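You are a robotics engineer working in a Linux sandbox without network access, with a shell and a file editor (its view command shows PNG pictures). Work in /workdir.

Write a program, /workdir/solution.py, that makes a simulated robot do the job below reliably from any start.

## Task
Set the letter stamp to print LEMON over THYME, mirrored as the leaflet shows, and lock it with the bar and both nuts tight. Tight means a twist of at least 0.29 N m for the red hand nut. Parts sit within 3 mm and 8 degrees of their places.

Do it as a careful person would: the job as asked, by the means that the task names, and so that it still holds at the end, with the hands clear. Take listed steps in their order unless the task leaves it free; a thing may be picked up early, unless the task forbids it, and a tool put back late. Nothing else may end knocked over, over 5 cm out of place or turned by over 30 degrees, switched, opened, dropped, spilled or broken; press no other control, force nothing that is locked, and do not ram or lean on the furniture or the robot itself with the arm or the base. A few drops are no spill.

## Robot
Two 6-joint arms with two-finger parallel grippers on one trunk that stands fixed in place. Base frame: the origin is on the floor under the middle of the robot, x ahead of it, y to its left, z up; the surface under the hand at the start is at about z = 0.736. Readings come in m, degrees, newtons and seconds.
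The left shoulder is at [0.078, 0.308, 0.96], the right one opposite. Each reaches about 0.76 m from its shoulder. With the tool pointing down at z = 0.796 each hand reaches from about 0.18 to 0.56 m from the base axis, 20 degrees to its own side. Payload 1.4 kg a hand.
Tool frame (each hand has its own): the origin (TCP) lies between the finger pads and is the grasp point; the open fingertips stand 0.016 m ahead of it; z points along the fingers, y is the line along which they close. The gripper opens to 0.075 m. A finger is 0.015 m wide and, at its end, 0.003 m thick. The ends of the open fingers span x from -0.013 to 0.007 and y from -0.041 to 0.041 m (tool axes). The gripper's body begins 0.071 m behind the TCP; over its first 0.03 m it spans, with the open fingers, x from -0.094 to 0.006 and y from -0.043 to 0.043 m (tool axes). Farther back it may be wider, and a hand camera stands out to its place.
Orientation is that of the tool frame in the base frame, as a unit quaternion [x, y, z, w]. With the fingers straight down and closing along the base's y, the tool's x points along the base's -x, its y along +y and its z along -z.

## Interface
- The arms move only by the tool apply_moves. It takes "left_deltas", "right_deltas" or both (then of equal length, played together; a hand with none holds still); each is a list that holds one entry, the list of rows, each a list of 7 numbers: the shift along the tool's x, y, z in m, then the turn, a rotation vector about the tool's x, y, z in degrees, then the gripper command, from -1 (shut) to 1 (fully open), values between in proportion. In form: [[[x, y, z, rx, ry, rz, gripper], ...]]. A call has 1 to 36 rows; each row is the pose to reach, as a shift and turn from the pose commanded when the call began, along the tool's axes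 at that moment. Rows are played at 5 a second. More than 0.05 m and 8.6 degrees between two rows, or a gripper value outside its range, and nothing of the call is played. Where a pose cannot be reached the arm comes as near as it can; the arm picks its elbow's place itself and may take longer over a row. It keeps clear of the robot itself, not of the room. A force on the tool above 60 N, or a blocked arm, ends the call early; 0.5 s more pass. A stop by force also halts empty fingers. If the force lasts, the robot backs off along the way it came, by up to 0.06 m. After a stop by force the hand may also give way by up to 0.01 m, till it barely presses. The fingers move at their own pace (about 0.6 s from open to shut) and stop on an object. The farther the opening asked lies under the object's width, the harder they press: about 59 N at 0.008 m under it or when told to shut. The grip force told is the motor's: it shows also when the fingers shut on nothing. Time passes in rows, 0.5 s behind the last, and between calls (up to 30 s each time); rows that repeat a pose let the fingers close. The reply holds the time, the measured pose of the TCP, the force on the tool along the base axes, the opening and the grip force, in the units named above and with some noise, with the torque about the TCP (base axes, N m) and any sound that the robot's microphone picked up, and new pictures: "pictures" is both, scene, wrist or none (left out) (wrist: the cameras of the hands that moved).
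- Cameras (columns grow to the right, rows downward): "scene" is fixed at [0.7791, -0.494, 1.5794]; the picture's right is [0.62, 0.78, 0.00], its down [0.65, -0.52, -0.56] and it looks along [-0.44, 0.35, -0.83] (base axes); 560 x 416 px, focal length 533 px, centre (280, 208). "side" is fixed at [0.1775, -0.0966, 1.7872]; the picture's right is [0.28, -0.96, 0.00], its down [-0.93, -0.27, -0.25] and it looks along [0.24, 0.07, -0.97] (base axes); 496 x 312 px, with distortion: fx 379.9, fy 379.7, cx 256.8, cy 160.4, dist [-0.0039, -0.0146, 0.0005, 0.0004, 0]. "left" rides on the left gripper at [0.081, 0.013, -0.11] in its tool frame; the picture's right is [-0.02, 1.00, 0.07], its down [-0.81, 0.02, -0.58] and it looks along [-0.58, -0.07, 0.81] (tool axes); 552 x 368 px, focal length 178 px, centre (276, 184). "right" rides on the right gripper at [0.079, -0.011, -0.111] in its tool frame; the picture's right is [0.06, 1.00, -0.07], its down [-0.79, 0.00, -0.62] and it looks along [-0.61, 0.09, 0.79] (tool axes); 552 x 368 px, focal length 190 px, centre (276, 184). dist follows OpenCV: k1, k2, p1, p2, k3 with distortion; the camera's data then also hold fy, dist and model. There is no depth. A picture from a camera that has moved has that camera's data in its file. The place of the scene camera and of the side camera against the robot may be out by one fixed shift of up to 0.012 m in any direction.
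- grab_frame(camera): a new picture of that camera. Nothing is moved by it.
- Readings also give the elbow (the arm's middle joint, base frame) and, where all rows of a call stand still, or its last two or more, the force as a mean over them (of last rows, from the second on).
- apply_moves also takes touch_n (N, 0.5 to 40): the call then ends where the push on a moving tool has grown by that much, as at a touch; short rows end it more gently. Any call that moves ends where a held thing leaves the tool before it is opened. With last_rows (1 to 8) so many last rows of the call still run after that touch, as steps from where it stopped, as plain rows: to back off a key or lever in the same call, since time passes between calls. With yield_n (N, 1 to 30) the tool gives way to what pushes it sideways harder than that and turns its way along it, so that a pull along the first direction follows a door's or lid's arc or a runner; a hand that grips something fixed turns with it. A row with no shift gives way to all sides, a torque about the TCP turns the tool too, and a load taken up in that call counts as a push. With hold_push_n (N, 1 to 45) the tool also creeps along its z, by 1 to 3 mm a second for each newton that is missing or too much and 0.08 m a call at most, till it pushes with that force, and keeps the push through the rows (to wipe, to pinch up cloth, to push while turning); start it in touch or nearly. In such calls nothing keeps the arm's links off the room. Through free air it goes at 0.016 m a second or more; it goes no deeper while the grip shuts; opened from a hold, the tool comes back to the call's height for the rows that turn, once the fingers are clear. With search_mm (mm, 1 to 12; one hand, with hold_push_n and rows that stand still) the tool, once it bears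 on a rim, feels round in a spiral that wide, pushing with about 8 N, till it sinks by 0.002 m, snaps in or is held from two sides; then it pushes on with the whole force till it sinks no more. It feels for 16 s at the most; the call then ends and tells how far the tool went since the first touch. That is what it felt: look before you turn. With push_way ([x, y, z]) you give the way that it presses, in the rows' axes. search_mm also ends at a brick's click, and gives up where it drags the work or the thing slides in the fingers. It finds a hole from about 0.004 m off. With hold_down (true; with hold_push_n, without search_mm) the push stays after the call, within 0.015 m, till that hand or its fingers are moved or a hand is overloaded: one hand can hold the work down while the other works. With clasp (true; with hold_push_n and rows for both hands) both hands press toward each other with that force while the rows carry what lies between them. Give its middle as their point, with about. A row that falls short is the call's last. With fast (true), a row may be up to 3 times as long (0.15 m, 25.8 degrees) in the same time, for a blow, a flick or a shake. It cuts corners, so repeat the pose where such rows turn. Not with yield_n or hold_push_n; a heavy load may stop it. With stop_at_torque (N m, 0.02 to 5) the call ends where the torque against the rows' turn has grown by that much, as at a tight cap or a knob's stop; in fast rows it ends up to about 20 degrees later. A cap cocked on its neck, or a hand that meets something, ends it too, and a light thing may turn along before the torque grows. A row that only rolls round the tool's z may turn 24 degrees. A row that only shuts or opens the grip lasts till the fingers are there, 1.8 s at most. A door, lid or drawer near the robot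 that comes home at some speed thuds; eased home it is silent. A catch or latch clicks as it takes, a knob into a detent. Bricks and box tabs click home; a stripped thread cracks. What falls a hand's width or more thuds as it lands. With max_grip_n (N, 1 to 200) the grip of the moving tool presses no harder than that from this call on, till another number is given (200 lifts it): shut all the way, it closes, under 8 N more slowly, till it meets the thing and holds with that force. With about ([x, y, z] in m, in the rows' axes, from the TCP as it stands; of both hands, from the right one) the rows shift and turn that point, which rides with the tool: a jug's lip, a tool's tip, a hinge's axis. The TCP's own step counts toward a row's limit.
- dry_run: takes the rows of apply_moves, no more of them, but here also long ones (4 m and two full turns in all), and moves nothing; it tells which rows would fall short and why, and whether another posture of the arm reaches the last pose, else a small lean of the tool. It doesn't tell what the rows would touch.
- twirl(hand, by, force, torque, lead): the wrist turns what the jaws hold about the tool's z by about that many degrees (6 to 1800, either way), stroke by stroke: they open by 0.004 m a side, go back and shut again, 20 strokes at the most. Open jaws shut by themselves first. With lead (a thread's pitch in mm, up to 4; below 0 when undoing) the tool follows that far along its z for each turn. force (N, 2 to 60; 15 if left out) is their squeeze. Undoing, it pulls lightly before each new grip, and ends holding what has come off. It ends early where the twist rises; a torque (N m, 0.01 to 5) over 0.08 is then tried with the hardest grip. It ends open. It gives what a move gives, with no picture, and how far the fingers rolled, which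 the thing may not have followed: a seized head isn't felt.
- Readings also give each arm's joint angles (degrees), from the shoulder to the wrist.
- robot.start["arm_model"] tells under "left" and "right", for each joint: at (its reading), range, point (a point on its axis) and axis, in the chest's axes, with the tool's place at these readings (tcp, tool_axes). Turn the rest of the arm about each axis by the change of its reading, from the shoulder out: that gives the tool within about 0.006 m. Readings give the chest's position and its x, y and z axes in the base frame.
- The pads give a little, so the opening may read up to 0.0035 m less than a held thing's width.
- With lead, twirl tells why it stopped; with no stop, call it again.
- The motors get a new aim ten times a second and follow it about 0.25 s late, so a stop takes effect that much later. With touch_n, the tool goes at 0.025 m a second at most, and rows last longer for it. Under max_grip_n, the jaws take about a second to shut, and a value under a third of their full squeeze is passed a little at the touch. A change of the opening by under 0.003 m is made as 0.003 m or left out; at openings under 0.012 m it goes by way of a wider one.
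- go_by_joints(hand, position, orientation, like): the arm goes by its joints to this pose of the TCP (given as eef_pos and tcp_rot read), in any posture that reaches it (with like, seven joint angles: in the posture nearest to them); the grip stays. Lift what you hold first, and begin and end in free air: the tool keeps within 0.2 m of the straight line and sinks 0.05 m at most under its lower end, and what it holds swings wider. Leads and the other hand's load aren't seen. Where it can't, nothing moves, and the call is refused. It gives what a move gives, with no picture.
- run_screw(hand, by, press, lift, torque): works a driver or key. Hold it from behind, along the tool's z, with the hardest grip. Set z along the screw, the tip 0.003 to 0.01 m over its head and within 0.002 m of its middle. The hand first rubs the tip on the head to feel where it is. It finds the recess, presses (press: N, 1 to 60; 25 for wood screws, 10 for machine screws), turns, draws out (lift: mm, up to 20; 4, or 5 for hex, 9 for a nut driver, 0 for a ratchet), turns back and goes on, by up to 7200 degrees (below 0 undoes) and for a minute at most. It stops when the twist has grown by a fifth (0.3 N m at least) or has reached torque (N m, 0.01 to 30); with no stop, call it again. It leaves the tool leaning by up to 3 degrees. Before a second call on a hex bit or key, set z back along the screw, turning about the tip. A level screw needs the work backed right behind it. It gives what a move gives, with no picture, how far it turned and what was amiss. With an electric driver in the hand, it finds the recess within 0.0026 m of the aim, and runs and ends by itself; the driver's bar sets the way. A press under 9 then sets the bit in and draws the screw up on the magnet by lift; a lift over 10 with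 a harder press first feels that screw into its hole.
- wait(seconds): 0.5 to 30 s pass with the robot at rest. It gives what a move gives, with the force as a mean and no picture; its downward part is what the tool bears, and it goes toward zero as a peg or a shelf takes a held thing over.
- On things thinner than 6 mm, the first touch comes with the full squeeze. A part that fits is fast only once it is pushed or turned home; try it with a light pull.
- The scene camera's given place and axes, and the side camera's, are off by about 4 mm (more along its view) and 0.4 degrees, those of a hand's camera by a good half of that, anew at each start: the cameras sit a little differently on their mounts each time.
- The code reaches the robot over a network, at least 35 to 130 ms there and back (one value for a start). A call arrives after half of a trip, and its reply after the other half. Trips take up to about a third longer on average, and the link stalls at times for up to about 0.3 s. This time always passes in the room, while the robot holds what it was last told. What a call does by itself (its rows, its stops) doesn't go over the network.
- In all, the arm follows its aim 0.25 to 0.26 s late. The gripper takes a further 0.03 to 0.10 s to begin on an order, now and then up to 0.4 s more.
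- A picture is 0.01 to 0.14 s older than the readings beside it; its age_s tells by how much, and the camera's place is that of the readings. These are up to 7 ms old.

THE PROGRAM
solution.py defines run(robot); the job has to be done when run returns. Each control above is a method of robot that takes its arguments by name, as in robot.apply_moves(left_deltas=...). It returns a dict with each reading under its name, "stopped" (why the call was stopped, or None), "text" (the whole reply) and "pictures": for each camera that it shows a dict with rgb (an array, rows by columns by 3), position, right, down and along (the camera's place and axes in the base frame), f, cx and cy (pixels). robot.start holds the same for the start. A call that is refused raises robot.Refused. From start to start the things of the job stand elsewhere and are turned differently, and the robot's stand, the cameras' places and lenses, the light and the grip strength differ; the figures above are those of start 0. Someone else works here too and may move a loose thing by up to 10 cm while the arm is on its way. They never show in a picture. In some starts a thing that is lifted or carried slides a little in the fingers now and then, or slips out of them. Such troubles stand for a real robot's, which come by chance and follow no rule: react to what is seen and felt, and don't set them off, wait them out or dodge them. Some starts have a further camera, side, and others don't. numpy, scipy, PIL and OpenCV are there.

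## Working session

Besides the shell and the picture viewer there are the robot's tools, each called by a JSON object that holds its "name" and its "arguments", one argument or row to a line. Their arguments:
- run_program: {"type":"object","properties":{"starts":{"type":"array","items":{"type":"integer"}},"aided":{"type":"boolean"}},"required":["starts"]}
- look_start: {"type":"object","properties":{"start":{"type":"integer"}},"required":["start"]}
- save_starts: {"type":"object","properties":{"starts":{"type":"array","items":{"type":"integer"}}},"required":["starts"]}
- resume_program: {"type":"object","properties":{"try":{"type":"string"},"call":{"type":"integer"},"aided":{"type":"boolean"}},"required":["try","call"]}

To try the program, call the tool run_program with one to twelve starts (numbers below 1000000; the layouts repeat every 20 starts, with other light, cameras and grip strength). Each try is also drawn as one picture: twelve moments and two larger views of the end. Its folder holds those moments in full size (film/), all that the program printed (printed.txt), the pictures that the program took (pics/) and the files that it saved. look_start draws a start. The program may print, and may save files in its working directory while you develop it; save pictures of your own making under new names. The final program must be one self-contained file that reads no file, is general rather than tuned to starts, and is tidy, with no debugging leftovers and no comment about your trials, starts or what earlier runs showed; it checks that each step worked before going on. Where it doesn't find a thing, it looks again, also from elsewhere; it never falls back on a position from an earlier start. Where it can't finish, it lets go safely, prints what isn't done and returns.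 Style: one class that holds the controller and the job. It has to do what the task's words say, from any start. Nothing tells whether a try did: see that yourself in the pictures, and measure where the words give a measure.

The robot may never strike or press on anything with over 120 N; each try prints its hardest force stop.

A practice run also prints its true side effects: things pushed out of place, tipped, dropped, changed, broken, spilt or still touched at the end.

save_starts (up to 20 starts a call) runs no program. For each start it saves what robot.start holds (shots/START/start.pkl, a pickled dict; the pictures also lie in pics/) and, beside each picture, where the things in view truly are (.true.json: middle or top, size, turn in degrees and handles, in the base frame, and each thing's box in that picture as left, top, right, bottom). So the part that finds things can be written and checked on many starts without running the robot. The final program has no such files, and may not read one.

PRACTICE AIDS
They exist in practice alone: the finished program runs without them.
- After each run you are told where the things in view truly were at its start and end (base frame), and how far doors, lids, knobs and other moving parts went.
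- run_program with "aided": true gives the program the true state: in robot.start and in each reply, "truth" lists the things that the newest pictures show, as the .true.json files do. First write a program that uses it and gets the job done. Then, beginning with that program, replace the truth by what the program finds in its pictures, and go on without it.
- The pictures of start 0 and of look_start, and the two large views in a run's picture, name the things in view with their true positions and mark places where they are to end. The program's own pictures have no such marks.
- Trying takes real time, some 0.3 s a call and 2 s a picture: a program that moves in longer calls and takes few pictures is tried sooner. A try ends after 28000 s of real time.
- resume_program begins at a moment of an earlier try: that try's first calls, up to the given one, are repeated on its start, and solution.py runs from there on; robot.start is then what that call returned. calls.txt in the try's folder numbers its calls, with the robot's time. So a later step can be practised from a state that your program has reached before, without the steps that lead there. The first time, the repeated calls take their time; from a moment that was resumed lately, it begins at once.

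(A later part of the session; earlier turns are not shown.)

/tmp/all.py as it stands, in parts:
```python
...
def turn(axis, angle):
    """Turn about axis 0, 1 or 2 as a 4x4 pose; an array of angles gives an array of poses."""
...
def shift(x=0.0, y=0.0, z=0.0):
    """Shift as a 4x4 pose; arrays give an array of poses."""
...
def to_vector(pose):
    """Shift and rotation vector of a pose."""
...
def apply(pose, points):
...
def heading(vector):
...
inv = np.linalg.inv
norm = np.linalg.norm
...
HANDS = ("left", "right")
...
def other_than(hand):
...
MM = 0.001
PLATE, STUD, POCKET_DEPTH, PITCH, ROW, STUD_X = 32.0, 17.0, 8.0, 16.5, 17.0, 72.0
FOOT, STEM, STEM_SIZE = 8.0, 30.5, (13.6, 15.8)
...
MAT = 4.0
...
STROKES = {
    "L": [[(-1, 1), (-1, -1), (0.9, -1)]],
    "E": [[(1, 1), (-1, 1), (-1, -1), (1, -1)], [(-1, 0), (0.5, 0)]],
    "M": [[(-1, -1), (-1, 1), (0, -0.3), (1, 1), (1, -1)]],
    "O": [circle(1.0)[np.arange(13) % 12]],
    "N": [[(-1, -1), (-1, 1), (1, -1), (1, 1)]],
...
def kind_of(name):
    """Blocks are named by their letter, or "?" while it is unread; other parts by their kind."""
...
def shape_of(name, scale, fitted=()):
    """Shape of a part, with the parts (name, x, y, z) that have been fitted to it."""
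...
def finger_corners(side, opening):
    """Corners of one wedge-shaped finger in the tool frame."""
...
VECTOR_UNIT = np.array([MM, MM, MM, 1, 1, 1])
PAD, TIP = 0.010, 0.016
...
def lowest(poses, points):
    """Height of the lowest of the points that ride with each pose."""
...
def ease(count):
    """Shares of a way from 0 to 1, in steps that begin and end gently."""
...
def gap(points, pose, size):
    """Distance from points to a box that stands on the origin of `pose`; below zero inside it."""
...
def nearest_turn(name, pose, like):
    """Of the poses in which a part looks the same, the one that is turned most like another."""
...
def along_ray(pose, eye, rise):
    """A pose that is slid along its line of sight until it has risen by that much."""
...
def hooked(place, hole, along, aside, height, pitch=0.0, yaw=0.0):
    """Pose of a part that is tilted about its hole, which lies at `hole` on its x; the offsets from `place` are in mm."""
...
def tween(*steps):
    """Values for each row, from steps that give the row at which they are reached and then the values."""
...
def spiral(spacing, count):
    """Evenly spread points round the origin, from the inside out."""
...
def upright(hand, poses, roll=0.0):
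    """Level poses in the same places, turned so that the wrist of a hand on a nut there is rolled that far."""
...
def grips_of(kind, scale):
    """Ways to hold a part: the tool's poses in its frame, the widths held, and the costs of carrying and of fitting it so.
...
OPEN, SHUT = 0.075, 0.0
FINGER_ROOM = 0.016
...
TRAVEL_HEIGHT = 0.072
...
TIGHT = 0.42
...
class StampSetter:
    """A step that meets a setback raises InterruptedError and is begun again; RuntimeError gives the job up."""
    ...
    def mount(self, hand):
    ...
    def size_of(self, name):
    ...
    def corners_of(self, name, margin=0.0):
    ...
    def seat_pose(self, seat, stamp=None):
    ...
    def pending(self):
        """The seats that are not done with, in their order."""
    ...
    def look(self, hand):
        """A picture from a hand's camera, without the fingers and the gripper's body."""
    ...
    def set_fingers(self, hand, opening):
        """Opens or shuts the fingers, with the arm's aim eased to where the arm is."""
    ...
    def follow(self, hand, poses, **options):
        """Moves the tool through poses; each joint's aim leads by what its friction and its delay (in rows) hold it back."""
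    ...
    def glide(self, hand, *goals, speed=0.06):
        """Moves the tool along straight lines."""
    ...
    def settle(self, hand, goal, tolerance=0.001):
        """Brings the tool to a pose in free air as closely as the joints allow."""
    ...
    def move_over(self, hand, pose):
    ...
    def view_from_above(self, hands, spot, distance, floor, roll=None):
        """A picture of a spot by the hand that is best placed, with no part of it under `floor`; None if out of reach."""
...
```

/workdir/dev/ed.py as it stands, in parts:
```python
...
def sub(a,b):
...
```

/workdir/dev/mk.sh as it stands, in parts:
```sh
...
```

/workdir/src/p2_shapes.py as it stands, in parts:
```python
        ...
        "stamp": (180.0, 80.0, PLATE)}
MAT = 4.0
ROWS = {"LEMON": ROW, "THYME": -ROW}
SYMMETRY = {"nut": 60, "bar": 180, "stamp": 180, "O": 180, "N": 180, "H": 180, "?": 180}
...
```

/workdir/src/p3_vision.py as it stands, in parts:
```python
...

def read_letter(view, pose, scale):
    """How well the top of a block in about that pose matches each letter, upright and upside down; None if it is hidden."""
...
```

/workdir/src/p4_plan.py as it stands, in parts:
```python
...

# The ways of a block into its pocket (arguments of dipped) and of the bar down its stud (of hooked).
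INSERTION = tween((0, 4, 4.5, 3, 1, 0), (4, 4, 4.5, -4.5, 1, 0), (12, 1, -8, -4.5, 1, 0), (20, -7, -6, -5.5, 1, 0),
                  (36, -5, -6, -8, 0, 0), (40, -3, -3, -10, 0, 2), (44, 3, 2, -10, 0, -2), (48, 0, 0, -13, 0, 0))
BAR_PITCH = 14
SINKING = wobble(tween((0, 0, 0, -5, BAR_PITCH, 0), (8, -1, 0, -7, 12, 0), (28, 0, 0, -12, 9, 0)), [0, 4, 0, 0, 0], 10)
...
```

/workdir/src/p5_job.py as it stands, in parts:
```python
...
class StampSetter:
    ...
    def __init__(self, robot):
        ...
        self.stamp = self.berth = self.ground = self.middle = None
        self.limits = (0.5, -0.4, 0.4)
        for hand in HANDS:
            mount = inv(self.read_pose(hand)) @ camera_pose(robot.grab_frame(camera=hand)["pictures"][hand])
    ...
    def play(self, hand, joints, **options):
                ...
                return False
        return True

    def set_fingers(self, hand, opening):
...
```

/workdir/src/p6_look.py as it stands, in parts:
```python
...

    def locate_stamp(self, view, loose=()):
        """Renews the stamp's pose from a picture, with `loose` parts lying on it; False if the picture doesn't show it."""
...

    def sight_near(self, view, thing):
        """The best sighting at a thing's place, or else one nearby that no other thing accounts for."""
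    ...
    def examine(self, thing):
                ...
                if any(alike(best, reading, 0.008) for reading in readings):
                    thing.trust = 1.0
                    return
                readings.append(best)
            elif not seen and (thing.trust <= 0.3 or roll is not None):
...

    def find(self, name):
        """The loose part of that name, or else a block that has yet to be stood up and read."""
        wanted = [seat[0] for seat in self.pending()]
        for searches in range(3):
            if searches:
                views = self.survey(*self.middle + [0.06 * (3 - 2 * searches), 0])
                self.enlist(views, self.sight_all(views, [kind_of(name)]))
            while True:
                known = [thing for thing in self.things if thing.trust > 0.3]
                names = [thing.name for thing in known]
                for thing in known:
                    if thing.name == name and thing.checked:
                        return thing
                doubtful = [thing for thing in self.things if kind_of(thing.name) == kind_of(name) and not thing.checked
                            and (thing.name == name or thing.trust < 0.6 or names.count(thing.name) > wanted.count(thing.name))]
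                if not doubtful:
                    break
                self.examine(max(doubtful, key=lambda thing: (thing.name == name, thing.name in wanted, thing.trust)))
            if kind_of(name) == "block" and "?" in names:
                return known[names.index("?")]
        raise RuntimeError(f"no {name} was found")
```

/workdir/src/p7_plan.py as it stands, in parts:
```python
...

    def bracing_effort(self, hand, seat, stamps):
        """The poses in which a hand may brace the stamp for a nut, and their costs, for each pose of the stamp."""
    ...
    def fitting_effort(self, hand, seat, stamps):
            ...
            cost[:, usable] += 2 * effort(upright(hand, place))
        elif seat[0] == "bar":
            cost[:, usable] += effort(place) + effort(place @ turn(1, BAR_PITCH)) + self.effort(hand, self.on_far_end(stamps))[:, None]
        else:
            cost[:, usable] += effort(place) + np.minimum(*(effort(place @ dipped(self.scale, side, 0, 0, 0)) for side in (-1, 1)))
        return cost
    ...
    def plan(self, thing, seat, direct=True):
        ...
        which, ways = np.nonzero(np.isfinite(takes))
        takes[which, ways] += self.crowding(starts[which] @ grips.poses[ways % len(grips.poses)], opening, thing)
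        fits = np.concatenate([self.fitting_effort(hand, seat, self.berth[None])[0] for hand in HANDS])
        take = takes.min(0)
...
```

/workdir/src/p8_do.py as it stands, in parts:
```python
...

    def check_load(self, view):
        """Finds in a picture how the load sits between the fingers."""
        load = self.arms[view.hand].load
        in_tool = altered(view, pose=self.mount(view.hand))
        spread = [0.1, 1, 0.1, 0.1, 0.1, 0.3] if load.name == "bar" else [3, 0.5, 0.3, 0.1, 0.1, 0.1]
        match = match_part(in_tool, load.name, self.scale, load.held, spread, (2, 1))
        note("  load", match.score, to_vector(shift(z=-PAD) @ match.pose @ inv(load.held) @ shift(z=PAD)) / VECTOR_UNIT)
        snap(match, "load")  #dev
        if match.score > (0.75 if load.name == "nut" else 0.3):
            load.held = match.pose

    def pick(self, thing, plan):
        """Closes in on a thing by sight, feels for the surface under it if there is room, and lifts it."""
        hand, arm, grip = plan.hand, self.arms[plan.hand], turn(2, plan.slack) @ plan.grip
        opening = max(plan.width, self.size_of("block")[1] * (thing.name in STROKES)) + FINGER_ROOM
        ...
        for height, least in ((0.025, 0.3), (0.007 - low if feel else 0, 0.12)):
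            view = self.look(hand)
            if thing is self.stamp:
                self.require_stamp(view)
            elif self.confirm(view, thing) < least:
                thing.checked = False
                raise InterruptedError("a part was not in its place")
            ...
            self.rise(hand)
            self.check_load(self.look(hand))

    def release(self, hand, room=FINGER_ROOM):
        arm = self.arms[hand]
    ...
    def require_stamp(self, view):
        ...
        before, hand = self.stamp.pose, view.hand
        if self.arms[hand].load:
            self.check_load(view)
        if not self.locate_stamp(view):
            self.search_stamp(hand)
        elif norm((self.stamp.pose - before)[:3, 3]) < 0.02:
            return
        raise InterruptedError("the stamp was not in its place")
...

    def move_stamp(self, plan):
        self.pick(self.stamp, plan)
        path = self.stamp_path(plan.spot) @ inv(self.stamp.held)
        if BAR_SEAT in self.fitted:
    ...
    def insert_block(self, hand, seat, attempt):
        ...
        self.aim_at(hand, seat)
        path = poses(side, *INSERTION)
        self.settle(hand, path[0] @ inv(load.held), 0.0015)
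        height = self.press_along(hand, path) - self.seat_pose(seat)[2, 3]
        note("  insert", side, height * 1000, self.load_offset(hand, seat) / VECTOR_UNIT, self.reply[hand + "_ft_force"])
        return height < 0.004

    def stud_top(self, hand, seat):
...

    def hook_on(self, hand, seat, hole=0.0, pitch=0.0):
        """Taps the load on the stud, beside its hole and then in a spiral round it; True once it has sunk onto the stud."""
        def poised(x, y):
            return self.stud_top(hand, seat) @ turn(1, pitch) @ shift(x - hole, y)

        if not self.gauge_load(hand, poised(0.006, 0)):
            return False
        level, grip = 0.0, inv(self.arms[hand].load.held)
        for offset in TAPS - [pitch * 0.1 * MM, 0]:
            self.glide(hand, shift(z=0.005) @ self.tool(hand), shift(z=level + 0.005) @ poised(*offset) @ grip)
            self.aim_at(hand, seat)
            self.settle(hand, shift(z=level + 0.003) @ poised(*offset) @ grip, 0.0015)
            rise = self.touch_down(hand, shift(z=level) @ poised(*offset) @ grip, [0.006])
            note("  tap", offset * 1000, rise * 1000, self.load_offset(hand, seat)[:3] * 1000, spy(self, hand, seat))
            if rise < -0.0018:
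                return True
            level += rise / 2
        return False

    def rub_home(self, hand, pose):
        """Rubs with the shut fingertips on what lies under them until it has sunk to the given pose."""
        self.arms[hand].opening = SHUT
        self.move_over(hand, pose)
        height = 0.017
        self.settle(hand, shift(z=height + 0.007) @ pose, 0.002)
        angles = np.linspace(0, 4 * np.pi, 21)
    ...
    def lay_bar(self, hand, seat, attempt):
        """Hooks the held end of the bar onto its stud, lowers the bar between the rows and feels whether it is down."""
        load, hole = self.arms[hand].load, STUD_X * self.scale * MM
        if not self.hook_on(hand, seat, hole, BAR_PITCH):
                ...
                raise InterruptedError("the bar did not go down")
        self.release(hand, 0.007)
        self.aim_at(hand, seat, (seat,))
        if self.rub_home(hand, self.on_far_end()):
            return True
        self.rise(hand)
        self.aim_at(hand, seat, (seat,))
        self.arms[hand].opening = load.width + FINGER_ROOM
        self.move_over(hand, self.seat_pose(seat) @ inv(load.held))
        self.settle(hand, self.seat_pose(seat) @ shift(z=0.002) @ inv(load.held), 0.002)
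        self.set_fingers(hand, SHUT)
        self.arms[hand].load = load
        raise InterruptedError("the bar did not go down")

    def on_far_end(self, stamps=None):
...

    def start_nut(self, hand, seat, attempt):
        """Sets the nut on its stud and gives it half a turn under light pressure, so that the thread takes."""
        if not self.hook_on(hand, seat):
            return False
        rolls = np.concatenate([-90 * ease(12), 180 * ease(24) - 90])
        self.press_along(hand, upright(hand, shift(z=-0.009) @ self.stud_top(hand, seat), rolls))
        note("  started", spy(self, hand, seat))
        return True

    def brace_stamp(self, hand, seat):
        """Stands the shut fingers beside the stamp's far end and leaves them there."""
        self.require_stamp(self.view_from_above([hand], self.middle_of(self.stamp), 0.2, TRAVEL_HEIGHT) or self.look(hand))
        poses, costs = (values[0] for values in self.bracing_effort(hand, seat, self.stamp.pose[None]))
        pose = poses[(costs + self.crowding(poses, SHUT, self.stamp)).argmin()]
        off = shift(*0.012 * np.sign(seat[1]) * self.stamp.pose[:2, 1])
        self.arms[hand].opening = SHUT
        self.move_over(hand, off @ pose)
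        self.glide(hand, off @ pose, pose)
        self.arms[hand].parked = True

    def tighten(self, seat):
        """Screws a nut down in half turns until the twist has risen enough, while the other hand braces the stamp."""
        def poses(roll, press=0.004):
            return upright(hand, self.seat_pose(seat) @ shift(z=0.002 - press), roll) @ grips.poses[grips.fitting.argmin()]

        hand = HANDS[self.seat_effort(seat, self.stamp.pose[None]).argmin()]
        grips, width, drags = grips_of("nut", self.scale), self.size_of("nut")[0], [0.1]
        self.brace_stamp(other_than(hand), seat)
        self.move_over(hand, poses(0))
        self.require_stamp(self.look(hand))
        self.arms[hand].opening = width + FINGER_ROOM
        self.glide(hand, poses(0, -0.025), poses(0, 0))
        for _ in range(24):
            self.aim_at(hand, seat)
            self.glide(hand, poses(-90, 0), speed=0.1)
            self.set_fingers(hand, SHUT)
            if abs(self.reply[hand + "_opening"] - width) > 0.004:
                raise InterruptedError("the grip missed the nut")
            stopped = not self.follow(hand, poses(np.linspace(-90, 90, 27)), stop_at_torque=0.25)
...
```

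```bash
cd /workdir; cat > /tmp/e.py <<'EOF'
exec(open('/workdir/dev/ed.py').read())
function('read_letter','''
def shows_letter(view, letter, pose, scale):
    """Whether the top of a block in about that pose reads as this letter, the right way up, rather than as another."""
    def likeness(name, yaw):
        sketch = plan_sketch(shape_of(name, 1.0), turn(2, yaw), top, (inv(pose) @ view.pose)[:3, 3] / scale, 7, MM)
        return cv2.matchTemplate(np.sqrt(light.mean(2)), np.sqrt(sketch[:, 1:-1].mean(2)), cv2.TM_CCOEFF_NORMED).max()

    top = np.array([0, 0, (STEM + 1) * MM])
    light, clear, _ = plan_view(altered(view, pose=inv(pose) @ view.pose), top * scale, 0.009 * scale, scale * MM)
    return clear[3:-3, 3:-3].all() and likeness(letter, 0) > max(0.6, *(likeness(*key) for key in product(STROKES, (0, 180)))) - 0.08
''')
method('locate_stamp','''
    def hide_load(self, view):
        load = self.arms[view.hand].load
        if load:
            fingers = np.concatenate([finger_corners(side, load.width) for side in (-1, 1)])
            for corners in (apply(load.held, self.corners_of(load.name, 0.003)), fingers):
                hide(view, apply(self.tool(view.hand), corners))

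    def locate_stamp(self, view, loose=()):
        """Renews the stamp's pose from a picture, with `loose` parts lying on it; False if the picture doesn't show it."""
        self.hide_load(view)
        fitted = self.fitted + loose
        guess = shift(*self.stamp.pose[:2, 3], self.table) @ turn(2, heading(self.stamp.pose[:, 0]))
        found = [match_part(view, "stamp", self.scale, guess, [8, 8, 2, 0.4, 0.4, 4], (2, 1), fitted)]
        found += self.sight_stamp(view, fitted, guess @ turn(2, [-5, 0, 5]), 0.03)
        if max(sighting.quality for sighting in found) < 0.55:
            found += self.sight_stamp(view, fitted, guess @ turn(2, np.arange(0, 360, 6)), 0.14)
        best = max(found, key=lambda sighting: sighting.quality)
        note("  stamp", [f.quality for f in found], best.seen, to_vector(inv(guess) @ best.pose) / VECTOR_UNIT)
        if best.quality > 0.42:
            self.stamp.pose = nearest_turn("stamp", best.pose, guess)
        return best.quality > 0.42
''')
method('sight_near','''
    def check_spot(self, view, thing, spot):
        """Makes sure that the table is bare where a thing is to be put; any edge there is marked on the map."""
        self.hide_load(view)
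        for other in self.things:
            if other.trust > 0.3 and other is not self.arms[view.hand].load:
                hide(view, apply(other.pose, self.corners_of(other.name, 0.006) * [1, 1, 1 + (other is self.stamp)]))
        light, clear, places = plan_view(view, spot[:3, 3], 0.11, 0.002)
        edges = places[(norm(edge_field(np.log(light + 0.004)), axis=2) > 0.17**2) & (cv2.erode(np.uint8(clear), disc(2)) > 0)]
        edges = edges[gap(edges, spot, self.size_of(thing.name)) < 0.005]
        if len(edges) > 8:
            for edge in edges:
                self.ground.footing = np.minimum(self.ground.footing, norm(self.ground.places - edge, axis=2) - 0.006).clip(0)
            raise InterruptedError("the place was not free")

    def sight_near(self, view, thing):
        """The best sighting at a thing's place, or else one nearby that may be the same part and is not known as another."""
        def plausible(sighting):
            middle = self.middle_of(sighting)
            return (self.room_at(middle, thing, 0.3) > 0.004 and self.ground_at(self.ground.inside, middle) > -0.01
                    and (norm((middle - centre)[:2]) < 0.03 or len({thing.name, sighting.name} - {"?"}) < 2))

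        centre, kind = self.middle_of(thing), kind_of(thing.name)
        centre[2] = self.table + self.ground_at(self.ground.mats, centre) * MAT * MM
        for reach in (0.02, 0.14)[:1 + (thing.trust > 0.3)]:
            found = [sighting for kind in ((kind, "?") if kind == "block" else (kind,))
                     for sighting in sight(view, kind, centre, reach, self.scale) if plausible(sighting)]
            note("  near", thing.name, reach, [(f.name, f.quality) for f in found])
            if found:
                return max(found, key=lambda sighting: sighting.quality - 0.1 * (sighting.name == "?"))
        return None
''')
sub('''                    thing.trust = 1.0
                    return
''','''                    thing.trust, self.limits[0] = 1.0, max(self.limits[0], thing.pose[0, 3] + 0.025)
                    return
''')
method('find','''
    def find(self, name):
        """The loose part of that name, or else a block that has yet to be stood up and read."""
        wanted, kind = [seat[0] for seat in self.pending()], kind_of(name)
        for searches in range(3):
            if searches:
                views = self.survey(*self.middle + [0.06 * (3 - 2 * searches), 0])
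                self.things = [thing for thing in self.things if thing.trust > 0.3 and kind_of(thing.name) != kind]
                self.enlist(views, self.sight_all(views, [kind]))
            while True:
                known = [thing for thing in self.things if thing.trust > 0.3 and kind_of(thing.name) == kind]
                names = [thing.name for thing in known]
                for thing in known:
                    if thing.name == name and thing.checked:
                        return thing
                doubtful = [thing for thing in self.things if kind_of(thing.name) == kind and not thing.checked
                            and (thing.trust or "?" not in names)
                            and (thing.name == name or thing.trust < 0.6 or names.count(thing.name) > wanted.count(thing.name))]
                if not doubtful:
                    break
                self.examine(max(doubtful, key=lambda thing: (thing.name == name, thing.name in wanted, thing.trust)))
            if "?" in names:
                return known[names.index("?")]
        raise RuntimeError(f"no {name} was found")
''')
# planning: feeling for the table
sub('''    def bracing_effort(''','''    def feeling_effort(self, hand, poses, thing, opening):
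        """Cost of lowering the open fingers from each grasp of a thing until they press on the surface under it."""
        deep = shift(z=lowest(thing.pose, self.corners_of(thing.name)) - lowest(poses, finger_corners(1, 0)) - 0.005) @ poses
        return self.effort(hand, deep) + self.crowding(deep, opening, thing)

    def opening_for(self, thing, width):
        """The opening with which the fingers go down round a thing; they have to clear a block's foot."""
        return max(width, self.size_of("block")[1] * (thing.name in STROKES)) + FINGER_ROOM

    def bracing_effort(''')
sub('''        takes[which, ways] += self.crowding(starts[which] @ grips.poses[ways % len(grips.poses)], opening, thing)
''','''        grasps = starts[which] @ grips.poses[ways % len(grips.poses)]
        feeling = [self.feeling_effort(hand, grasps, thing, self.opening_for(thing, grips.widths.max())) for hand in HANDS]
        takes[which, ways] += self.crowding(grasps, opening, thing) + np.minimum(np.choose(ways // len(grips.poses), feeling) / 6, 2)**2
''')
method('check_load','''
    def check_load(self, view):
        """Finds in a picture how the load sits between the fingers."""
        load = self.arms[view.hand].load
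        in_tool = altered(view, pose=self.mount(view.hand))
        spread = [0.1, 1, 0.1, 0.1, 0.1, 0.3] if load.name == "bar" else [3, 0.5, 0.3, 0.1, 0.1, 0.1]
        matches = [match_part(in_tool, load.name, self.scale, shift(slide) @ load.held, spread, (2, 1))
                   for slide in ((0,) if load.name == "bar" else (0, -0.004, 0.004))]
        match = max(matches, key=lambda match: match.score + match.strokes - 40 * abs(match.pose - load.held)[0, 3])
        note("  load", match.score, to_vector(shift(z=-PAD) @ match.pose @ inv(load.held) @ shift(z=PAD)) / VECTOR_UNIT, match.strokes, match.outline)
        snap(match, "load")  #dev
        if match.score > (0.75 if load.name == "nut" else 0.3):
            load.held = match.pose
''')
method('pick','''
    def close_in(self, hand, thing, grip, height, least):
        """Takes a look at a thing and moves to that height over its grip; gives the camera's pose."""
        view = self.look(hand)
        if thing is self.stamp:
            self.require_stamp(view)
        elif self.confirm(view, thing) < least:
            thing.checked = False
            raise InterruptedError("a part was not in its place")
        self.settle(hand, shift(z=height) @ thing.pose @ grip, 0.0015 + height / 5)
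        return view.pose

    def pick(self, thing, plan):
        """Closes in on a thing by sight, feels for the surface under it if there is room, and lifts it."""
        hand, arm, grip = plan.hand, self.arms[plan.hand], turn(2, plan.slack) @ plan.grip
        opening = self.opening_for(thing, plan.width)
        low = lowest(thing.pose @ grip, finger_corners(1, 0)) - lowest(thing.pose, self.corners_of(thing.name))
        feel = low < 0.008 or self.feeling_effort(hand, thing.pose @ grip[None], thing, opening) < 12 and thing is not self.stamp
        arm.failed_grasps.append(thing.pose @ grip)
        arm.opening = OPEN
        self.move_over(hand, thing.pose @ grip)
        arm.opening = opening if feel else plan.width + FINGER_ROOM
        self.close_in(hand, thing, grip, 0.025, 0.3)
        eye = self.close_in(hand, thing, grip, max(0.007 - low, 0), 0.12)
        if feel:
            self.glide(hand, shift(z=0.007 - low) @ thing.pose @ grip)
            thing.pose = along_ray(thing.pose, eye, self.touch_down(hand, shift(z=-low) @ thing.pose @ grip))
            self.glide(hand, shift(z=max(0.003 - low, 0)) @ thing.pose @ grip)
            self.close_in(hand, thing, grip, max(0.001 - low, 0), 0)
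        tool = self.tool(hand)
        self.set_fingers(hand, SHUT)
        thing.held, thing.width = inv(tool) @ thing.pose @ turn(2, plan.slack), plan.width
        thing.held[1, 3] = inv(plan.grip)[1, 3]
        note("  grip", self.reply[hand + "_opening"] * 1000, plan.width * 1000, self.reply[hand + "_grasp_force"], (thing.held - inv(plan.grip))[:3, 3] * 1000)
        if not -0.004 < self.reply[hand + "_opening"] - plan.width < 0.0025:
            self.set_fingers(hand, plan.width + FINGER_ROOM)
            thing.checked = False
            raise InterruptedError("the grip missed")
        arm.load = thing
        arm.failed_grasps.pop()
        if thing is not self.stamp:
            self.rise(hand)
            self.check_load(self.look(hand))
''')
sub('''        self.check_load(self.look(hand))
        self.settle(hand, shift(z=0.007) @ spot @ inv(load.held), 0.003)
''','''        view = self.look(hand)
        self.check_load(view)
        self.check_spot(view, load, spot)
        self.settle(hand, shift(z=0.007) @ spot @ inv(load.held), 0.003)
''')
sub('''    def move_stamp(self, plan):
''','''    def move_stamp(self, plan):
        self.check_spot(self.view_from_above([plan.hand], plan.spot[:3, 3], 0.24, TRAVEL_HEIGHT) or self.look(plan.hand), self.stamp, plan.spot)
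''')
sub('''        path = poses(side, *INSERTION)
''','''        path = poses(side, *insertion(self.pressures[0]))
''')
sub('''        note("  insert", side, height * 1000, self.load_offset(hand, seat) / VECTOR_UNIT, self.reply[hand + "_ft_force"])
        return height < 0.004
''','''        note("  insert", side, height * 1000, self.load_offset(hand, seat) / VECTOR_UNIT, self.reply[hand + "_ft_force"], "press", self.pressures[0])
        if height > 0.004:
            self.pressures = np.roll(self.pressures, -1)
        return height <= 0.004
''')
sub('''        self.limits = (0.5, -0.4, 0.4)
''','''        self.limits, self.pressures = (0.5, -0.4, 0.4), (2, 5, 0, 3.5)
''')
sub('''# The ways of a block into its pocket (arguments of dipped) and of the bar down its stud (of hooked).
INSERTION = tween((0, 4, 4.5, 3, 1, 0), (4, 4, 4.5, -4.5, 1, 0), (12, 1, -8, -4.5, 1, 0), (20, -7, -6, -5.5, 1, 0),
                  (36, -5, -6, -8, 0, 0), (40, -3, -3, -10, 0, 2), (44, 3, 2, -10, 0, -2), (48, 0, 0, -13, 0, 0))
''','''def insertion(press):
    """The way of a block into its pocket, as arguments of dipped; the aim lies deeper by `press` mm."""
    return tween((0, 4, 4.5, 3, 1, 0), (4, 4, 4.5, -4.5, 1, 0), (12, 1, -8, -4.5 - press, 1, 0), (20, -7, -6, -5.5 - press, 1, 0),
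                 (36, -5, -6, -8 - press / 2, 0, 0), (40, -3, -3, -10, 0, 2), (44, 3, 2, -10, 0, -2), (48, 0, 0, -13, 0, 0))


# The way of the bar down its stud, as arguments of hooked.
''')
method('hook_on','''
    def hook_on(self, hand, seat, hole=0.0, pitch=0.0):
        """Taps the load on the stud, beside its hole and then in a spiral round it; True once it has sunk onto the stud."""
        def poised(x, y):
            return self.stud_top(hand, seat) @ turn(1, pitch) @ shift(x - hole, y)

        self.guide(hand, shift(z=0.012) @ poised(0, 0), speed=0.06)
        self.aim_at(hand, seat)
        if not self.gauge_load(hand, poised(0.005, 0)):
            return False
        level, grip = 0.0, inv(self.arms[hand].load.held)
        for offset in spiral(0.8 * MM, 20) - [pitch * 0.1 * MM, 0]:
            self.glide(hand, shift(z=0.007) @ self.tool(hand), shift(z=level + 0.007) @ poised(*offset) @ grip)
            self.aim_at(hand, seat)
            self.settle(hand, shift(z=level + 0.005) @ poised(*offset) @ grip, 0.0015)
            rise = self.touch_down(hand, shift(z=level) @ poised(*offset) @ grip, [0.006])
            note("  tap", offset * 1000, rise * 1000, self.load_offset(hand, seat)[:3] * 1000, spy(self, hand, seat))
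            if rise < -0.0018:
                self.aim_at(hand, seat)
                miss = (self.tool(hand) @ inv(grip) @ shift(hole) - self.stud_top(hand, seat))[:2, 3]
                note("  miss", miss * 1000)
                return norm(miss) < 0.007
            level += rise if rise > 0.002 else rise / 2
        return False
''')
method('rub_home','''
    def feel(self, hand, pose, most=0.0):
        """How far above a pose the shut fingertips touch something that stands `most` above it at the most."""
        self.arms[hand].opening = SHUT
        self.move_over(hand, pose)
        self.settle(hand, shift(z=most + 0.008) @ pose, 0.002)
        return self.touch_down(hand, pose, np.arange(0.005 - most, 0.016, 0.005))

    def rub_home(self, hand):
        """Rubs with the fingertips on the far end of the bar until it lies as low as the plate beside it says it should."""
        beside = self.on_far_end() @ shift(0.016, [-0.022, 0.022], self.size_of("bar")[2])
        pose = shift(z=self.feel(hand, beside[self.effort(hand, beside).argmin()])) @ self.on_far_end()
        height, angles = self.feel(hand, pose, STUD * MM), np.linspace(0, 4 * np.pi, 21)
        for radius in (0.004, 0.004, 0.006, 0.006, 0.008, 0.008):
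            note("  bar end", height * 1000)
            if height < 0.003:
                break
            self.follow(hand, shift(radius * np.cos(angles), radius * np.sin(angles), height - 0.004) @ pose)
            height += self.touch_down(hand, shift(z=height) @ pose, np.arange(0.005, height + 0.012, 0.006))
        return -0.005 < height < 0.003
''')
sub('''        if self.rub_home(hand, self.on_far_end()):
            return True
        self.rise(hand)
        self.aim_at(hand, seat, (seat,))
        self.arms[hand].opening = load.width + FINGER_ROOM
        self.move_over(hand, self.seat_pose(seat) @ inv(load.held))
        self.settle(hand, self.seat_pose(seat) @ shift(z=0.002) @ inv(load.held), 0.002)
        self.set_fingers(hand, SHUT)
        self.arms[hand].load = load
        raise InterruptedError("the bar did not go down")
''','''        return True
''')
sub('''        self.release(hand, 0.007)
        self.aim_at(hand, seat, (seat,))
        return True
''','''        return True
''')
sub('''"""Hooks the held end of the bar onto its stud, lowers the bar between the rows and feels whether it is down."""
        load, hole = self.arms[hand].load, STUD_X * self.scale * MM''','''"""Hooks the held end of the bar onto its stud and lowers the bar between the rows."""
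        hole = STUD_X * self.scale * MM''')
method('start_nut','''
    def start_nut(self, hand, seat, attempt):
        """Sets the nut on its stud and turns it a little under light pressure, so that the thread takes."""
        if not self.hook_on(hand, seat):
            return False
        self.press_along(hand, upright(hand, shift(z=-0.009) @ self.stud_top(hand, seat), 30 * ease(8)))
        note("  started", spy(self, hand, seat))
        return True

    def is_seated(self, hand, seat):
        """Whether the part that has just been let go is in its seat: the bar is felt, the others are looked at."""
        self.aim_at(hand, seat, (seat,))
        if seat[0] == "bar":
            return self.rub_home(hand)
        for roll in (None, 0, 70, -70):
            view = self.look(hand) if roll is None else self.view_from_above(
                [hand], self.seat_pose(seat)[:3, 3], 0.18, TRAVEL_HEIGHT, roll)
            if view and self.locate_stamp(view, (seat,)):
                if seat[0] == "nut":
                    found = sight(view, "nut", self.seat_pose(seat)[:3, 3] + [0, 0, 0.005], 0.01, self.scale, 1.0)
                    note("  nut seen", [(f.quality, (f.pose - self.seat_pose(seat))[:3, 3] * 1000) for f in found])
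                    return True
                if shows_letter(view, seat[0], self.seat_pose(seat), self.scale):
                    return True
                note("  letter not read", roll)
        return False

    def take_back(self, hand, thing, seat):
        """Grips a part again that is not in its seat as it should be."""
        self.rise(hand)
        self.arms[hand].opening = thing.width + 0.01
        self.move_over(hand, self.seat_pose(seat) @ inv(thing.held))
        self.aim_at(hand, seat, (seat,))
        for height in (0.02, 0):
            self.settle(hand, self.seat_pose(seat) @ shift(z=height) @ inv(thing.held), 0.002)
        self.set_fingers(hand, SHUT)
        self.arms[hand].load = thing
''')
sub('''        self.aim_at(hand, seat, (seat,))
        if seat[0] == "bar":
            return self.rub_home(hand)
''','''        if seat[0] == "bar":
            self.aim_at(hand, seat, (seat,))
            return self.rub_home(hand)
''')
method('tighten','''
    def turn_nut(self, hand, poses, drag):
        """Turns the held nut by half a turn, or in small steps from where it resists; gives the twist that it took at the end."""
        roll, twist = -90, 0.0
        while roll < 82 and twist < TIGHT:
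            rolls = np.linspace(roll, 90, 2 + int(90 - roll) // 6)
            resisted = not self.follow(hand, poses(rolls, -0.004), stop_at_torque=0.25)
            roll = max(roll, to_vector(inv(poses(0)) @ self.tool(hand))[5]) if resisted else 90
            twist = 0.0 if resisted else self.reply[hand + "_torque"][2] - drag
            note("  stroke", resisted, roll, twist, self.reply[hand + "_opening"] * 1000, self.reply[hand + "_ft_force"], spy(self, hand, self.pending()[0]))
            while (resisted or 0.15 < twist < TIGHT) and roll < 100:
                resisted, roll = False, roll + 4
                self.follow(hand, poses(np.array([roll - 2, roll]), -0.004))
                twist = self.reply[hand + "_torque"][2] - drag
                note("  step", roll, twist, self.reply[hand + "_ft_force"], self.reply[other_than(hand) + "_ft_force"])
        if twist > 0.1:
            self.glide(hand, poses(roll - 10 * twist), speed=0.02)
        return twist

    def tighten(self, seat):
        """Screws a nut down in half turns until the twist has risen enough, while the other hand braces the stamp."""
        def poses(roll, lift=0.0):
            return upright(hand, shift(z=height + lift) @ self.seat_pose(seat), roll) @ grip

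        hand, grips = HANDS[self.seat_effort(seat, self.stamp.pose[None]).argmin()], grips_of("nut", self.scale)
        grip, (width, _, thickness) = grips.poses[grips.fitting.argmin()], self.size_of("nut")
        height, drags = 0.0, [0.1]
        self.brace_stamp(other_than(hand), seat)
        self.move_over(hand, poses(0))
        self.require_stamp(self.look(hand))
        height = self.feel(hand, poses(0, thickness - lowest(grip, finger_corners(1, 0))), 0.006)
        self.set_fingers(hand, width + FINGER_ROOM)
        self.aim_at(hand, seat)
        for _ in range(24):
            self.glide(hand, shift(z=0.022) @ self.tool(hand), poses(0, 0.022), poses(-90, 0.022), speed=0.1)
            self.glide(hand, poses(-90))
            self.set_fingers(hand, SHUT)
            if abs(self.reply[hand + "_opening"] - width) > 0.004:
                raise InterruptedError("the grip missed the nut")
            twist = self.turn_nut(hand, poses, np.median(drags))
            if twist < 0.1:
                drags.append(self.reply[hand + "_torque"][2])
                height -= THREAD / 2 * MM
            self.set_fingers(hand, width + FINGER_ROOM)
            if twist >= TIGHT:
                self.tight += (seat,)
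                note("TIGHT", twist, spy(self, hand, seat))
                return
        raise InterruptedError("the nut did not tighten")
''')
sub('MAT = 4.0\n','MAT, THREAD = 4.0, 0.8\n')
sub('''        if self.arms[hand].load:
            self.release(hand, 0.007)
        self.forget(thing)
        self.fitted += (seat,)
        self.locate_stamp(self.look(hand))
''','''        self.release(hand, 0.007)
        if not self.is_seated(hand, seat):
            self.take_back(hand, thing, seat)
            raise InterruptedError("a part was not in its seat")
        self.forget(thing)
        self.fitted += (seat,)
''')
EOF
python /tmp/e.py; sh dev/nt.sh 032_start7 "plan|insert|SETB" 90 | sed -n '14,30p'; sh dev/nt.sh 032_start3 "plan|insert|SETB" 90 | sed -n '1,26p'; python dev/rs.py 032_start7 281
```

```text
281 p85 plan T right cost 0.77 take 0.12 grip 11 slack 0 tilt 19.92 direct
306 p90 insert 1 9.23 [-0.78 3.4 6.3 0.61 0.05 -0.4] [4.3 0.8 14.2]
317 p92 insert 1 8.69 [-1.5 4.3 5.9 0.94 0.06 -0.59] [4.2 0.6 12.8]
328 p94 insert 1 8.8 [-0.65 3.3 6 0.47 0.04 -0.69] [2.6 -0.3 12.2]
339 p96 insert 1 9.2 [-0.79 3.7 6.3 0.74 0.12 -0.7] [4.8 0.3 13]
339 p96 SETBACK a part did not go in
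538 p182 plan ? left cost 6.58 take 1.09 grip 4 slack 0 tilt 40.02 [0.35 0.13]
540 p183 SETBACK a part was not in its place
542 p184 plan ? left cost 8.75 take 3.26 grip 42 slack 0 tilt 40.04 [0.35 0.13]
544 p185 SETBACK a part was not in its place
546 p186 plan ? left cost 9.96 take 0 grip 18 slack 0 tilt 0.03 [0.4 0.12]
571 p192 plan ? right cost 5.96 take 0.47 grip 42 slack 0 tilt 40 [0.31 -0.37]
574 p193 SETBACK a part was not in its place
577 p194 plan ? right cost 7.94 take 2.45 grip 42 slack 0 tilt 40.01 [0.39 -0.33]
580 p195 SETBACK a part was not in its place
583 p196 plan ? left cost 7.06 take 1.56 grip 4 slack 0 tilt 40.01 [0.35 0.13]
585 p197 SETBACK a part was not in its place
68 p35 plan L right cost 0.43 take 0.03 grip 10 slack 0 tilt 10 direct
92 p40 insert 1 2.18 [-1.6 2.3 0.66 0.45 0.33 -0.14] [5.6 2.1 6.4]
100 p42 plan E right cost 0.38 take 0.03 grip 10 slack 0 tilt 10 direct
123 p47 insert 1 1.35 [-1.1 2 0.02 0.5 0.16 -0.24] [7.5 3.5 5.2]
131 p49 plan M right cost 5.6 take 0.75 grip 51 slack 0 tilt 40 [0.46 -0.48]
151 p54 plan M right cost 0.37 take 0.03 grip 10 slack 0 tilt 9.22 direct
175 p59 insert 1 9.36 [-1.7 4.7 6.4 1.2 0.29 -0.01] [2.3 0.7 15.7]
186 p61 insert -1 8.53 [-2.5 -4.9 5.8 -1.2 0.47 -0.1] [-7.8 -2.2 13.7]
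197 p63 insert 1 8.7 [-2.1 4.9 5.9 1.4 0.13 -0.12] [2.9 1.6 15.8]
208 p65 insert -1 9.41 [-3.6 -4.4 6.5 -0.97 0.36 0.19] [3.1 0.1 15.2]
208 p65 SETBACK a part did not go in
221 p67 plan M right cost 0.38 take 0.03 grip 10 slack 0 tilt 9.8 direct
245 p72 insert 1 1.45 [-1.1 2.4 0.1 0.67 0.09 -0.36] [5.8 3.1 8.3]
254 p74 plan O right cost 0.6 take 0.25 grip 10 slack 0 tilt 10 direct
276 p79 insert 1 0.98 [-0.94 2.1 -0.26 0.36 0.1 -0.33] [6.1 2.9 7.8]
285 p81 plan N right cost 2.49 take 2.14 grip 10 slack 0 tilt 9.99 direct
310 p86 insert 1 0.71 [-3.1 2.7 -0.52 0.28 0.56 -0.2] [3.4 2.2 6.2]
502 p170 plan T left cost 4.38 take 0 grip 66 slack 0 tilt 0.01 [0.34 0.08]
521 p175 plan T right cost 0.38 take 0.03 grip 10 slack 0 tilt 10.07 direct
546 p180 insert -1 9.22 [-3.5 -3.9 6.4 -1.1 0.19 -0.2] [5.2 -0.3 14.4]
556 p182 insert 1 9.46 [-2.9 4.4 6.4 0.92 0.11 -0.1] [4.7 1.8 14.3]
566 p184 insert -1 8.78 [-3.3 -3.9 6 -0.85 0.21 -0.12] [4.3 0.7 15]
577 p186 insert 1 8.47 [-1.4 5.2 5.6 1.3 -0.01 0.01] [4.6 1.1 13.5]
577 p186 SETBACK a part did not go in
590 p188 plan T right cost 0.38 take 0.03 grip 10 slack 0 tilt 9.82 direct
613 p193 insert -1 9.07 [-3.6 -2.8 6.2 -0.83 0.27 0.07] [3.9 0.4 15]
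2049 solution.py
[2, 65, 88, 116, 146, 168, 197, 228, 259, 281, 351, 540, 544, 569, 574, 580, 585, 590, 614, 836] state 281 RESUME CALL 281
```

```bash
cd /workdir; cat > dev/x_press.py <<'EOF'

def _work(self):
    restore(self);seat=self.pending()[0];self.berth=self.stamp.pose
    thing=self.find(seat[0]);plan=self.plan(thing,seat);self.pick(thing,plan);hand=plan.hand
    for attempt,press in enumerate([2,2,5,5,0,0,3.5,3.5,7,7,2,2,5,5]):
        self.pressures=[press]
        self.move_over(hand,self.seat_pose(seat)@inv(thing.held));self.require_stamp(self.look(hand))
        self.insert_block(hand,seat,attempt)
    self.release(hand,.007);note('SEATED',self.is_seated(hand,seat),seated(self,seat));self.take_back(hand,thing,seat);self.recover()
StampSetter.work=_work
EOF
python dev/rs.py 032_start7 281 dev/x_press.py
```

```text
2059 solution.py
[2, 65, 88, 116, 146, 168, 197, 228, 259, 281, 351, 540, 544, 569, 574, 580, 585, 590, 614, 836] state 281 RESUME CALL 281
```

{"name": "resume_program", "arguments": {
  "try": "032_start7",
  "call": 281,
  "aided": true
}}

```text
start 7: the program ran to its end; ended at 845 s after 199 calls; force stops 0; side effects: none; picture: runs/035_start7/film.png
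truly, at the start (base frame, m): letter stamp block middle [0.522, -0.1, 0.755], turned -95.0 degrees; letter l block middle [0.562, 0.038, 0.747], turned 25.0 degrees; letter e block middle [0.415, -0.222, 0.751], turned 135.0 degrees; letter m block middle [0.416, -0.091, 0.747], turned -145.0 degrees; letter o block middle [0.402, 0.144, 0.747], turned -105.0 degrees; letter n block middle [0.425, 0.072, 0.747], turned 95.0 degrees; letter t block middle [0.593, 0.004, 0.747], turned -5.0 degrees; letter h block middle [0.424, -0.054, 0.747], turned 62.0 degrees; letter y block middle [0.32, -0.196, 0.747], turned -11.0 degrees; letter m block middle [0.349, 0.14, 0.747], turned -87.0 degrees; letter e block middle [0.514, -0.327, 0.751], turned -125.0 degrees; brass lock bar middle [0.373, -0.005, 0.734], turned -88.0 degrees; red hand nut middle [0.365, 0.312, 0.737], turned -125.0 degrees; red hand nut middle [0.577, -0.212, 0.737], turned -30.0 degrees; letter a block middle [0.503, 0.161, 0.751], turned -98.0 degrees; short type mat middle [0.415, -0.293, 0.732], turned -58.0 degrees
truly, at the end (base frame, m): letter stamp block middle [0.516, -0.105, 0.755], turned -94.0 degrees; letter l block middle [0.502, -0.071, 0.771], turned 86.0 degrees; letter e block middle [0.415, -0.222, 0.751], turned 135.0 degrees; letter m block middle [0.416, -0.091, 0.747], turned -145.0 degrees; letter o block middle [0.498, -0.12, 0.771], turned -94.0 degrees; letter n block middle [0.497, -0.136, 0.771], turned 86.0 degrees; letter t block middle [0.524, -0.376, 0.747], turned -13.0 degrees; letter h block middle [0.424, -0.054, 0.747], turned 62.0 degrees; letter y block middle [0.32, -0.196, 0.747], turned -11.0 degrees; letter m block middle [0.499, -0.104, 0.771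], turned 86.0 degrees; letter e block middle [0.5, -0.087, 0.771], turned 86.0 degrees; brass lock bar middle [0.353, 0.055, 0.734], turned -86.0 degrees; red hand nut middle [0.365, 0.312, 0.737], turned -125.0 degrees; red hand nut middle [0.577, -0.212, 0.737], turned -30.0 degrees; short type mat middle [0.415, -0.293, 0.732], turned -58.0 degrees; letter a block middle [0.503, 0.161, 0.751], turned -98.0 degrees
```

```bash
cd /workdir; sh dev/nt.sh 035_start7 "insert|SEAT|letter|grip|confirm|Err" 130;  python dev/rs.py 032_start3 521 dev/x_press.py | tail -1 | rev | cut -c1-30 | rev
```

```text
2 p2 plan T right cost 0.77 take 0.12 grip 11 slack 0 tilt 19.92 direct
5 p3 confirm T [0.64 0.78] 0.82 0.96 1 [-0.97 -3 -0.02 0 -0 0.39]
7 p4 confirm T [0.84 0.88] 0.91 0.97 1 [-0.41 -1.5 -0.04 0.01 -0.01 -0.32]
15 p5 confirm T [0.31 0.71] 0.87 0.81 1 [4.3 0.66 0.26 0 0.01 -0]
19 p5 grip 15 15.65 56.4 [-2.6 0 -0.58]
31 p8 insert 1 7.36 [-2.5 4.7 4.8 1 0.43 -0.53] [5.7 1 12.8] press 2
42 p10 insert 1 0.82 [0.65 0.96 -0.35 0.3 -0.16 -0.21] [8.8 3.4 4.1] press 2
53 p12 insert 1 1.39 [0.74 1.6 0.07 0.37 0.04 -0.41] [2.4 0.9 5.5] press 5
63 p14 insert 1 0.69 [0.42 1.7 -0.45 0.48 -0.18 -0.28] [-4.8 -1.2 4.5] press 5
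76 p16 insert 1 8.82 [-1.2 4.2 6 0.96 0.18 -0.92] [-1.7 -0.5 14] press 0
87 p18 insert 1 0.9 [0.1 1.1 -0.29 0.34 -0.13 -0.16] [8.5 2.8 7.1] press 0
98 p20 insert 1 0.96 [0.34 0.8 -0.25 0.17 -0.09 -0.09] [7.5 1.9 5.8] press 3.5
110 p22 insert 1 1.17 [0.32 0.93 -0.08 0.33 -0.1 -0.37] [7.6 2.7 6.5] press 3.5
120 p24 insert 1 8.84 [1.4 -1.9 6.1 -0.48 -0.69 -0.55] [-3.1 -1.2 13.2] press 7
132 p26 insert 1 8.71 [0.42 -0.24 6 -0.07 -0.35 -0.41] [-7.5 -3.1 13.1] press 7
142 p28 insert 1 1.35 [0.96 1.4 0.07 0.42 -0.23 -0.29] [9.2 3 5.9] press 2
154 p30 insert 1 1.26 [-0.1 1.3 -0.03 0.41 0.12 -0.42] [8.6 2.9 7.1] press 2
164 p32 insert 1 1.06 [0.05 1.8 -0.2 0.38 0.08 -0.21] [7.9 1.2 4.7] press 5
174 p34 insert 1 1.23 [1 1.3 -0.05 -0.05 -0.09 -0.25] [1.1 -0.1 4.3] press 5
180 p35 SEATED True true [0.4, 0.2, 0.8] yaw -1 tilt 0
197 p38 confirm T [0.76 0.78] 0.86 0.91 1 [-0.56 1.7 -0.01 -0 -0.01 0.44]bash: rev: command not found
bash: rev: command not found
```

{"name": "resume_program", "arguments": {
  "try": "032_start3",
  "call": 521,
  "aided": true
}}

```text
start 3: the program ran to its end; ended at 1219 s after 203 calls; force stops 0; side effects: none; picture: runs/036_start3/film.png
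truly, at the start (base frame, m): letter stamp block middle [0.527, -0.191, 0.756], turned -171.0 degrees; letter l block middle [0.352, 0.088, 0.748], turned 137.0 degrees; letter e block middle [0.413, -0.288, 0.748], turned -35.0 degrees; letter m block middle [0.358, -0.432, 0.748], turned 26.0 degrees; letter o block middle [0.415, 0.087, 0.75], turned 91.0 degrees; letter n block middle [0.509, -0.02, 0.748], turned 70.0 degrees; letter t block middle [0.364, 0.178, 0.748], turned -14.0 degrees; letter h block middle [0.654, -0.128, 0.748], turned 113.0 degrees; letter y block middle [0.421, -0.078, 0.748], turned 179.0 degrees; letter m block middle [0.699, -0.344, 0.748], turned 153.0 degrees; letter e block middle [0.526, -0.062, 0.748], turned 39.0 degrees; brass lock bar middle [0.369, -0.078, 0.736], turned -85.0 degrees; red hand nut middle [0.696, 0.133, 0.738], turned 168.0 degrees; red hand nut middle [0.316, -0.054, 0.738], turned 106.0 degrees; letter a block middle [0.468, 0.101, 0.752], turned -91.0 degrees; short type mat middle [0.536, -0.345, 0.734], turned -86.0 degrees
truly, at the end (base frame, m): letter stamp block middle [0.482, -0.182, 0.756], turned 176.0 degrees; letter l block middle [0.517, -0.168, 0.772], turned -4.0 degrees; letter e block middle [0.5, -0.166, 0.772], turned -4.0 degrees; letter m block middle [0.358, -0.432, 0.748], turned 26.0 degrees; letter o block middle [0.468, -0.164, 0.772], turned -4.0 degrees; letter n block middle [0.451, -0.163, 0.772], turned -4.0 degrees; letter t block middle [0.399, -0.486, 0.748], turned 44.0 degrees; letter h block middle [0.654, -0.128, 0.748], turned 113.0 degrees; letter y block middle [0.421, -0.078, 0.748], turned 179.0 degrees; letter m block middle [0.484, -0.165, 0.772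], turned -4.0 degrees; letter e block middle [0.526, -0.062, 0.748], turned 39.0 degrees; brass lock bar middle [0.369, -0.078, 0.736], turned -85.0 degrees; red hand nut middle [0.696, 0.133, 0.738], turned 168.0 degrees; red hand nut middle [0.316, -0.054, 0.738], turned 106.0 degrees; short type mat middle [0.536, -0.345, 0.734], turned -86.0 degrees; letter a block middle [0.468, 0.101, 0.752], turned -91.0 degrees
```

```bash
cd /workdir; sh dev/nr.sh 035_start7 7 24 stamp 130; sh dev/nt.sh 036_start3 "plan|insert|SEAT|letter|grip|confirm|Err" 130; sh dev/nr.sh 036_start3 7 24 stamp 130; grep settle runs/035_start7/notes.txt | head -9 | cut -c1-60
```

```text
7 p4 confirm T [0.84 0.88] 0.91 0.97 1 [-0.41 -1.5 -0.04 0.01 -0.01 -0.32]
12 p4 touch -2.49 pressed 2.51 [-1.2 -0.3 4.2]
13 p4 touch -3.07 pressed 5.93 [-5.7 -5.3 10.9]
15 p5 confirm T [0.31 0.71] 0.87 0.81 1 [4.3 0.66 0.26 0 0.01 -0]
19 p5 grip 15 15.65 56.4 [-2.6 0 -0.58]
21 p6 load 0.91 [2.2 0.41 0.01 0 -0.01 -0.01] 0.95 0.91
23 p7 load 0.8 [-0.1 -0.04 -0.1 0.01 -0 0] 0.96 0.82
2 p2 plan T right cost 0.38 take 0.03 grip 10 slack 0 tilt 10.07 direct
5 p3 confirm T [0.63 0.63] 0.66 0.96 1 [2.6 1.2 -0.01 0 -0 -0.39]
7 p4 confirm T [0.58 0.58] 0.62 0.94 1 [0.74 -0.28 -0 0 -0 -0.17]
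13 p5 confirm T [0.71 0.74] 0.81 0.91 1 [3.5 -1 0 0 0 0.01]
17 p5 grip 15 15.36 53.5 [-1.7 0 -0.14]
29 p8 insert -1 1.16 [-1.4 -2.3 -0.09 -0.65 0.02 -0.46] [9.6 2.1 4.3] press 2
41 p10 insert 1 1 [-1.1 1.5 -0.28 0.43 0.07 -0.11] [9.4 1.5 5.2] press 2
51 p12 insert -1 8.56 [2.1 0.44 5.9 -0.19 -0.78 -0.27] [5.5 1.7 13.2] press 5
62 p14 insert 1 1.45 [-2 2.1 0.02 0.28 0.37 -0.25] [7.1 1.6 5.3] press 5
72 p16 insert -1 8.82 [-4.1 -3.4 6 -0.98 0.36 0.11] [4.4 -0.8 14.2] press 0
82 p18 insert 1 8.82 [-3.7 3.2 5.9 0.72 0.42 -0.03] [-5.7 -0.7 12.8] press 0
94 p20 insert -1 1.07 [-2 -2.6 -0.17 -0.67 0.2 -0.51] [8.1 1.8 6.3] press 3.5
105 p22 insert 1 0.99 [-3.1 1.4 -0.31 0.53 0.26 -0.25] [7 1.9 6.2] press 3.5
117 p24 insert -1 0.91 [-2.4 -2.3 -0.32 -0.43 0.28 -0.45] [6.7 1.5 5.6] press 7
129 p26 insert 1 0.95 [-2.6 1.8 -0.37 0.34 0.29 -0.13] [8.1 0.8 4.8] press 7
140 p28 insert -1 8.35 [-3.3 -3.3 5.6 -0.6 0.44 -0.06] [-0.2 -1.2 12.8] press 2
152 p30 insert 1 1.59 [-2.9 1.4 0.14 0.38 0.46 -0.04] [0.5 0.6 6] press 2
164 p32 insert -1 0.67 [-2.5 -3 -0.5 -0.53 0.33 -0.3] [5.8 1.7 6.4] press 5
176 p34 insert 1 0.9 [-2.4 0.51 -0.37 0.32 0.3 -0.28] [7.8 2.1 4.3] press 5
182 p35 SEATED True true [0.7, -0.9, 0.2] yaw 0 tilt 0
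201 p38 confirm T [0.6 0.6] 0.66 0.9 1 [-0.05 1.4 -0.01 0 -0 -0.04]
7 p4 confirm T [0.58 0.58] 0.62 0.94 1 [0.74 -0.28 -0 0 -0 -0.17]
10 p4 touch -2.36 pressed 2.64 [-1 -1.8 4.3]
11 p4 touch -2.51 pressed 6.49 [3.2 4.6 11.8]
13 p5 confirm T [0.71 0.74] 0.81 0.91 1 [3.5 -1 0 0 0 0.01]
17 p5 grip 15 15.36 53.5 [-1.7 0 -0.14]
19 p6 load 0.79 [0.55 0.07 -0.02 0 0 0] 0.75 0.72
21 p7 load 0.8 [0.24 0.24 -0.08 0 0.02 0] 0.89 0.94
23 p7 touch -4.86 pressed 0.14 [-5.2 -2 2.6]
24 p7 touch -4.76 pressed 4.24 [6.9 1.5 9.3]
[6 p3 464s]   settle [-0.29 -0.17 -1.4] dq [-0.11 1.9 4.6 -6
[8 p4 466s]   settle [0.25 0.49 -1.6] dq [-0.07 2.1 2.4 -4.4
[9 p4 467s]   settle [1.3 0.07 -0.87] dq [0.02 0.42 -0.42 0.
[10 p4 468s]   settle [0.05 0.48 0.04] dq [-0.06 0.14 -0.02 
[16 p5 475s]   settle [1.3 -0.09 1.6] dq [-0.28 0.7 -2.1 1.1
[17 p5 476s]   settle [1.6 0.4 1.2] dq [-0.12 0.04 -0.45 0.3
[18 p5 477s]   settle [2 1 1.3] dq [-0.1 0.05 -0.38 0.13 -0.
[29 p8 492s]   settle [0.08 0.13 1.3] dq [0.27 0.18 0.18 -1.
[39 p10 515s]   settle [1.9 -2.2 -0.92] dq [0.03 0.23 0.27 -
```

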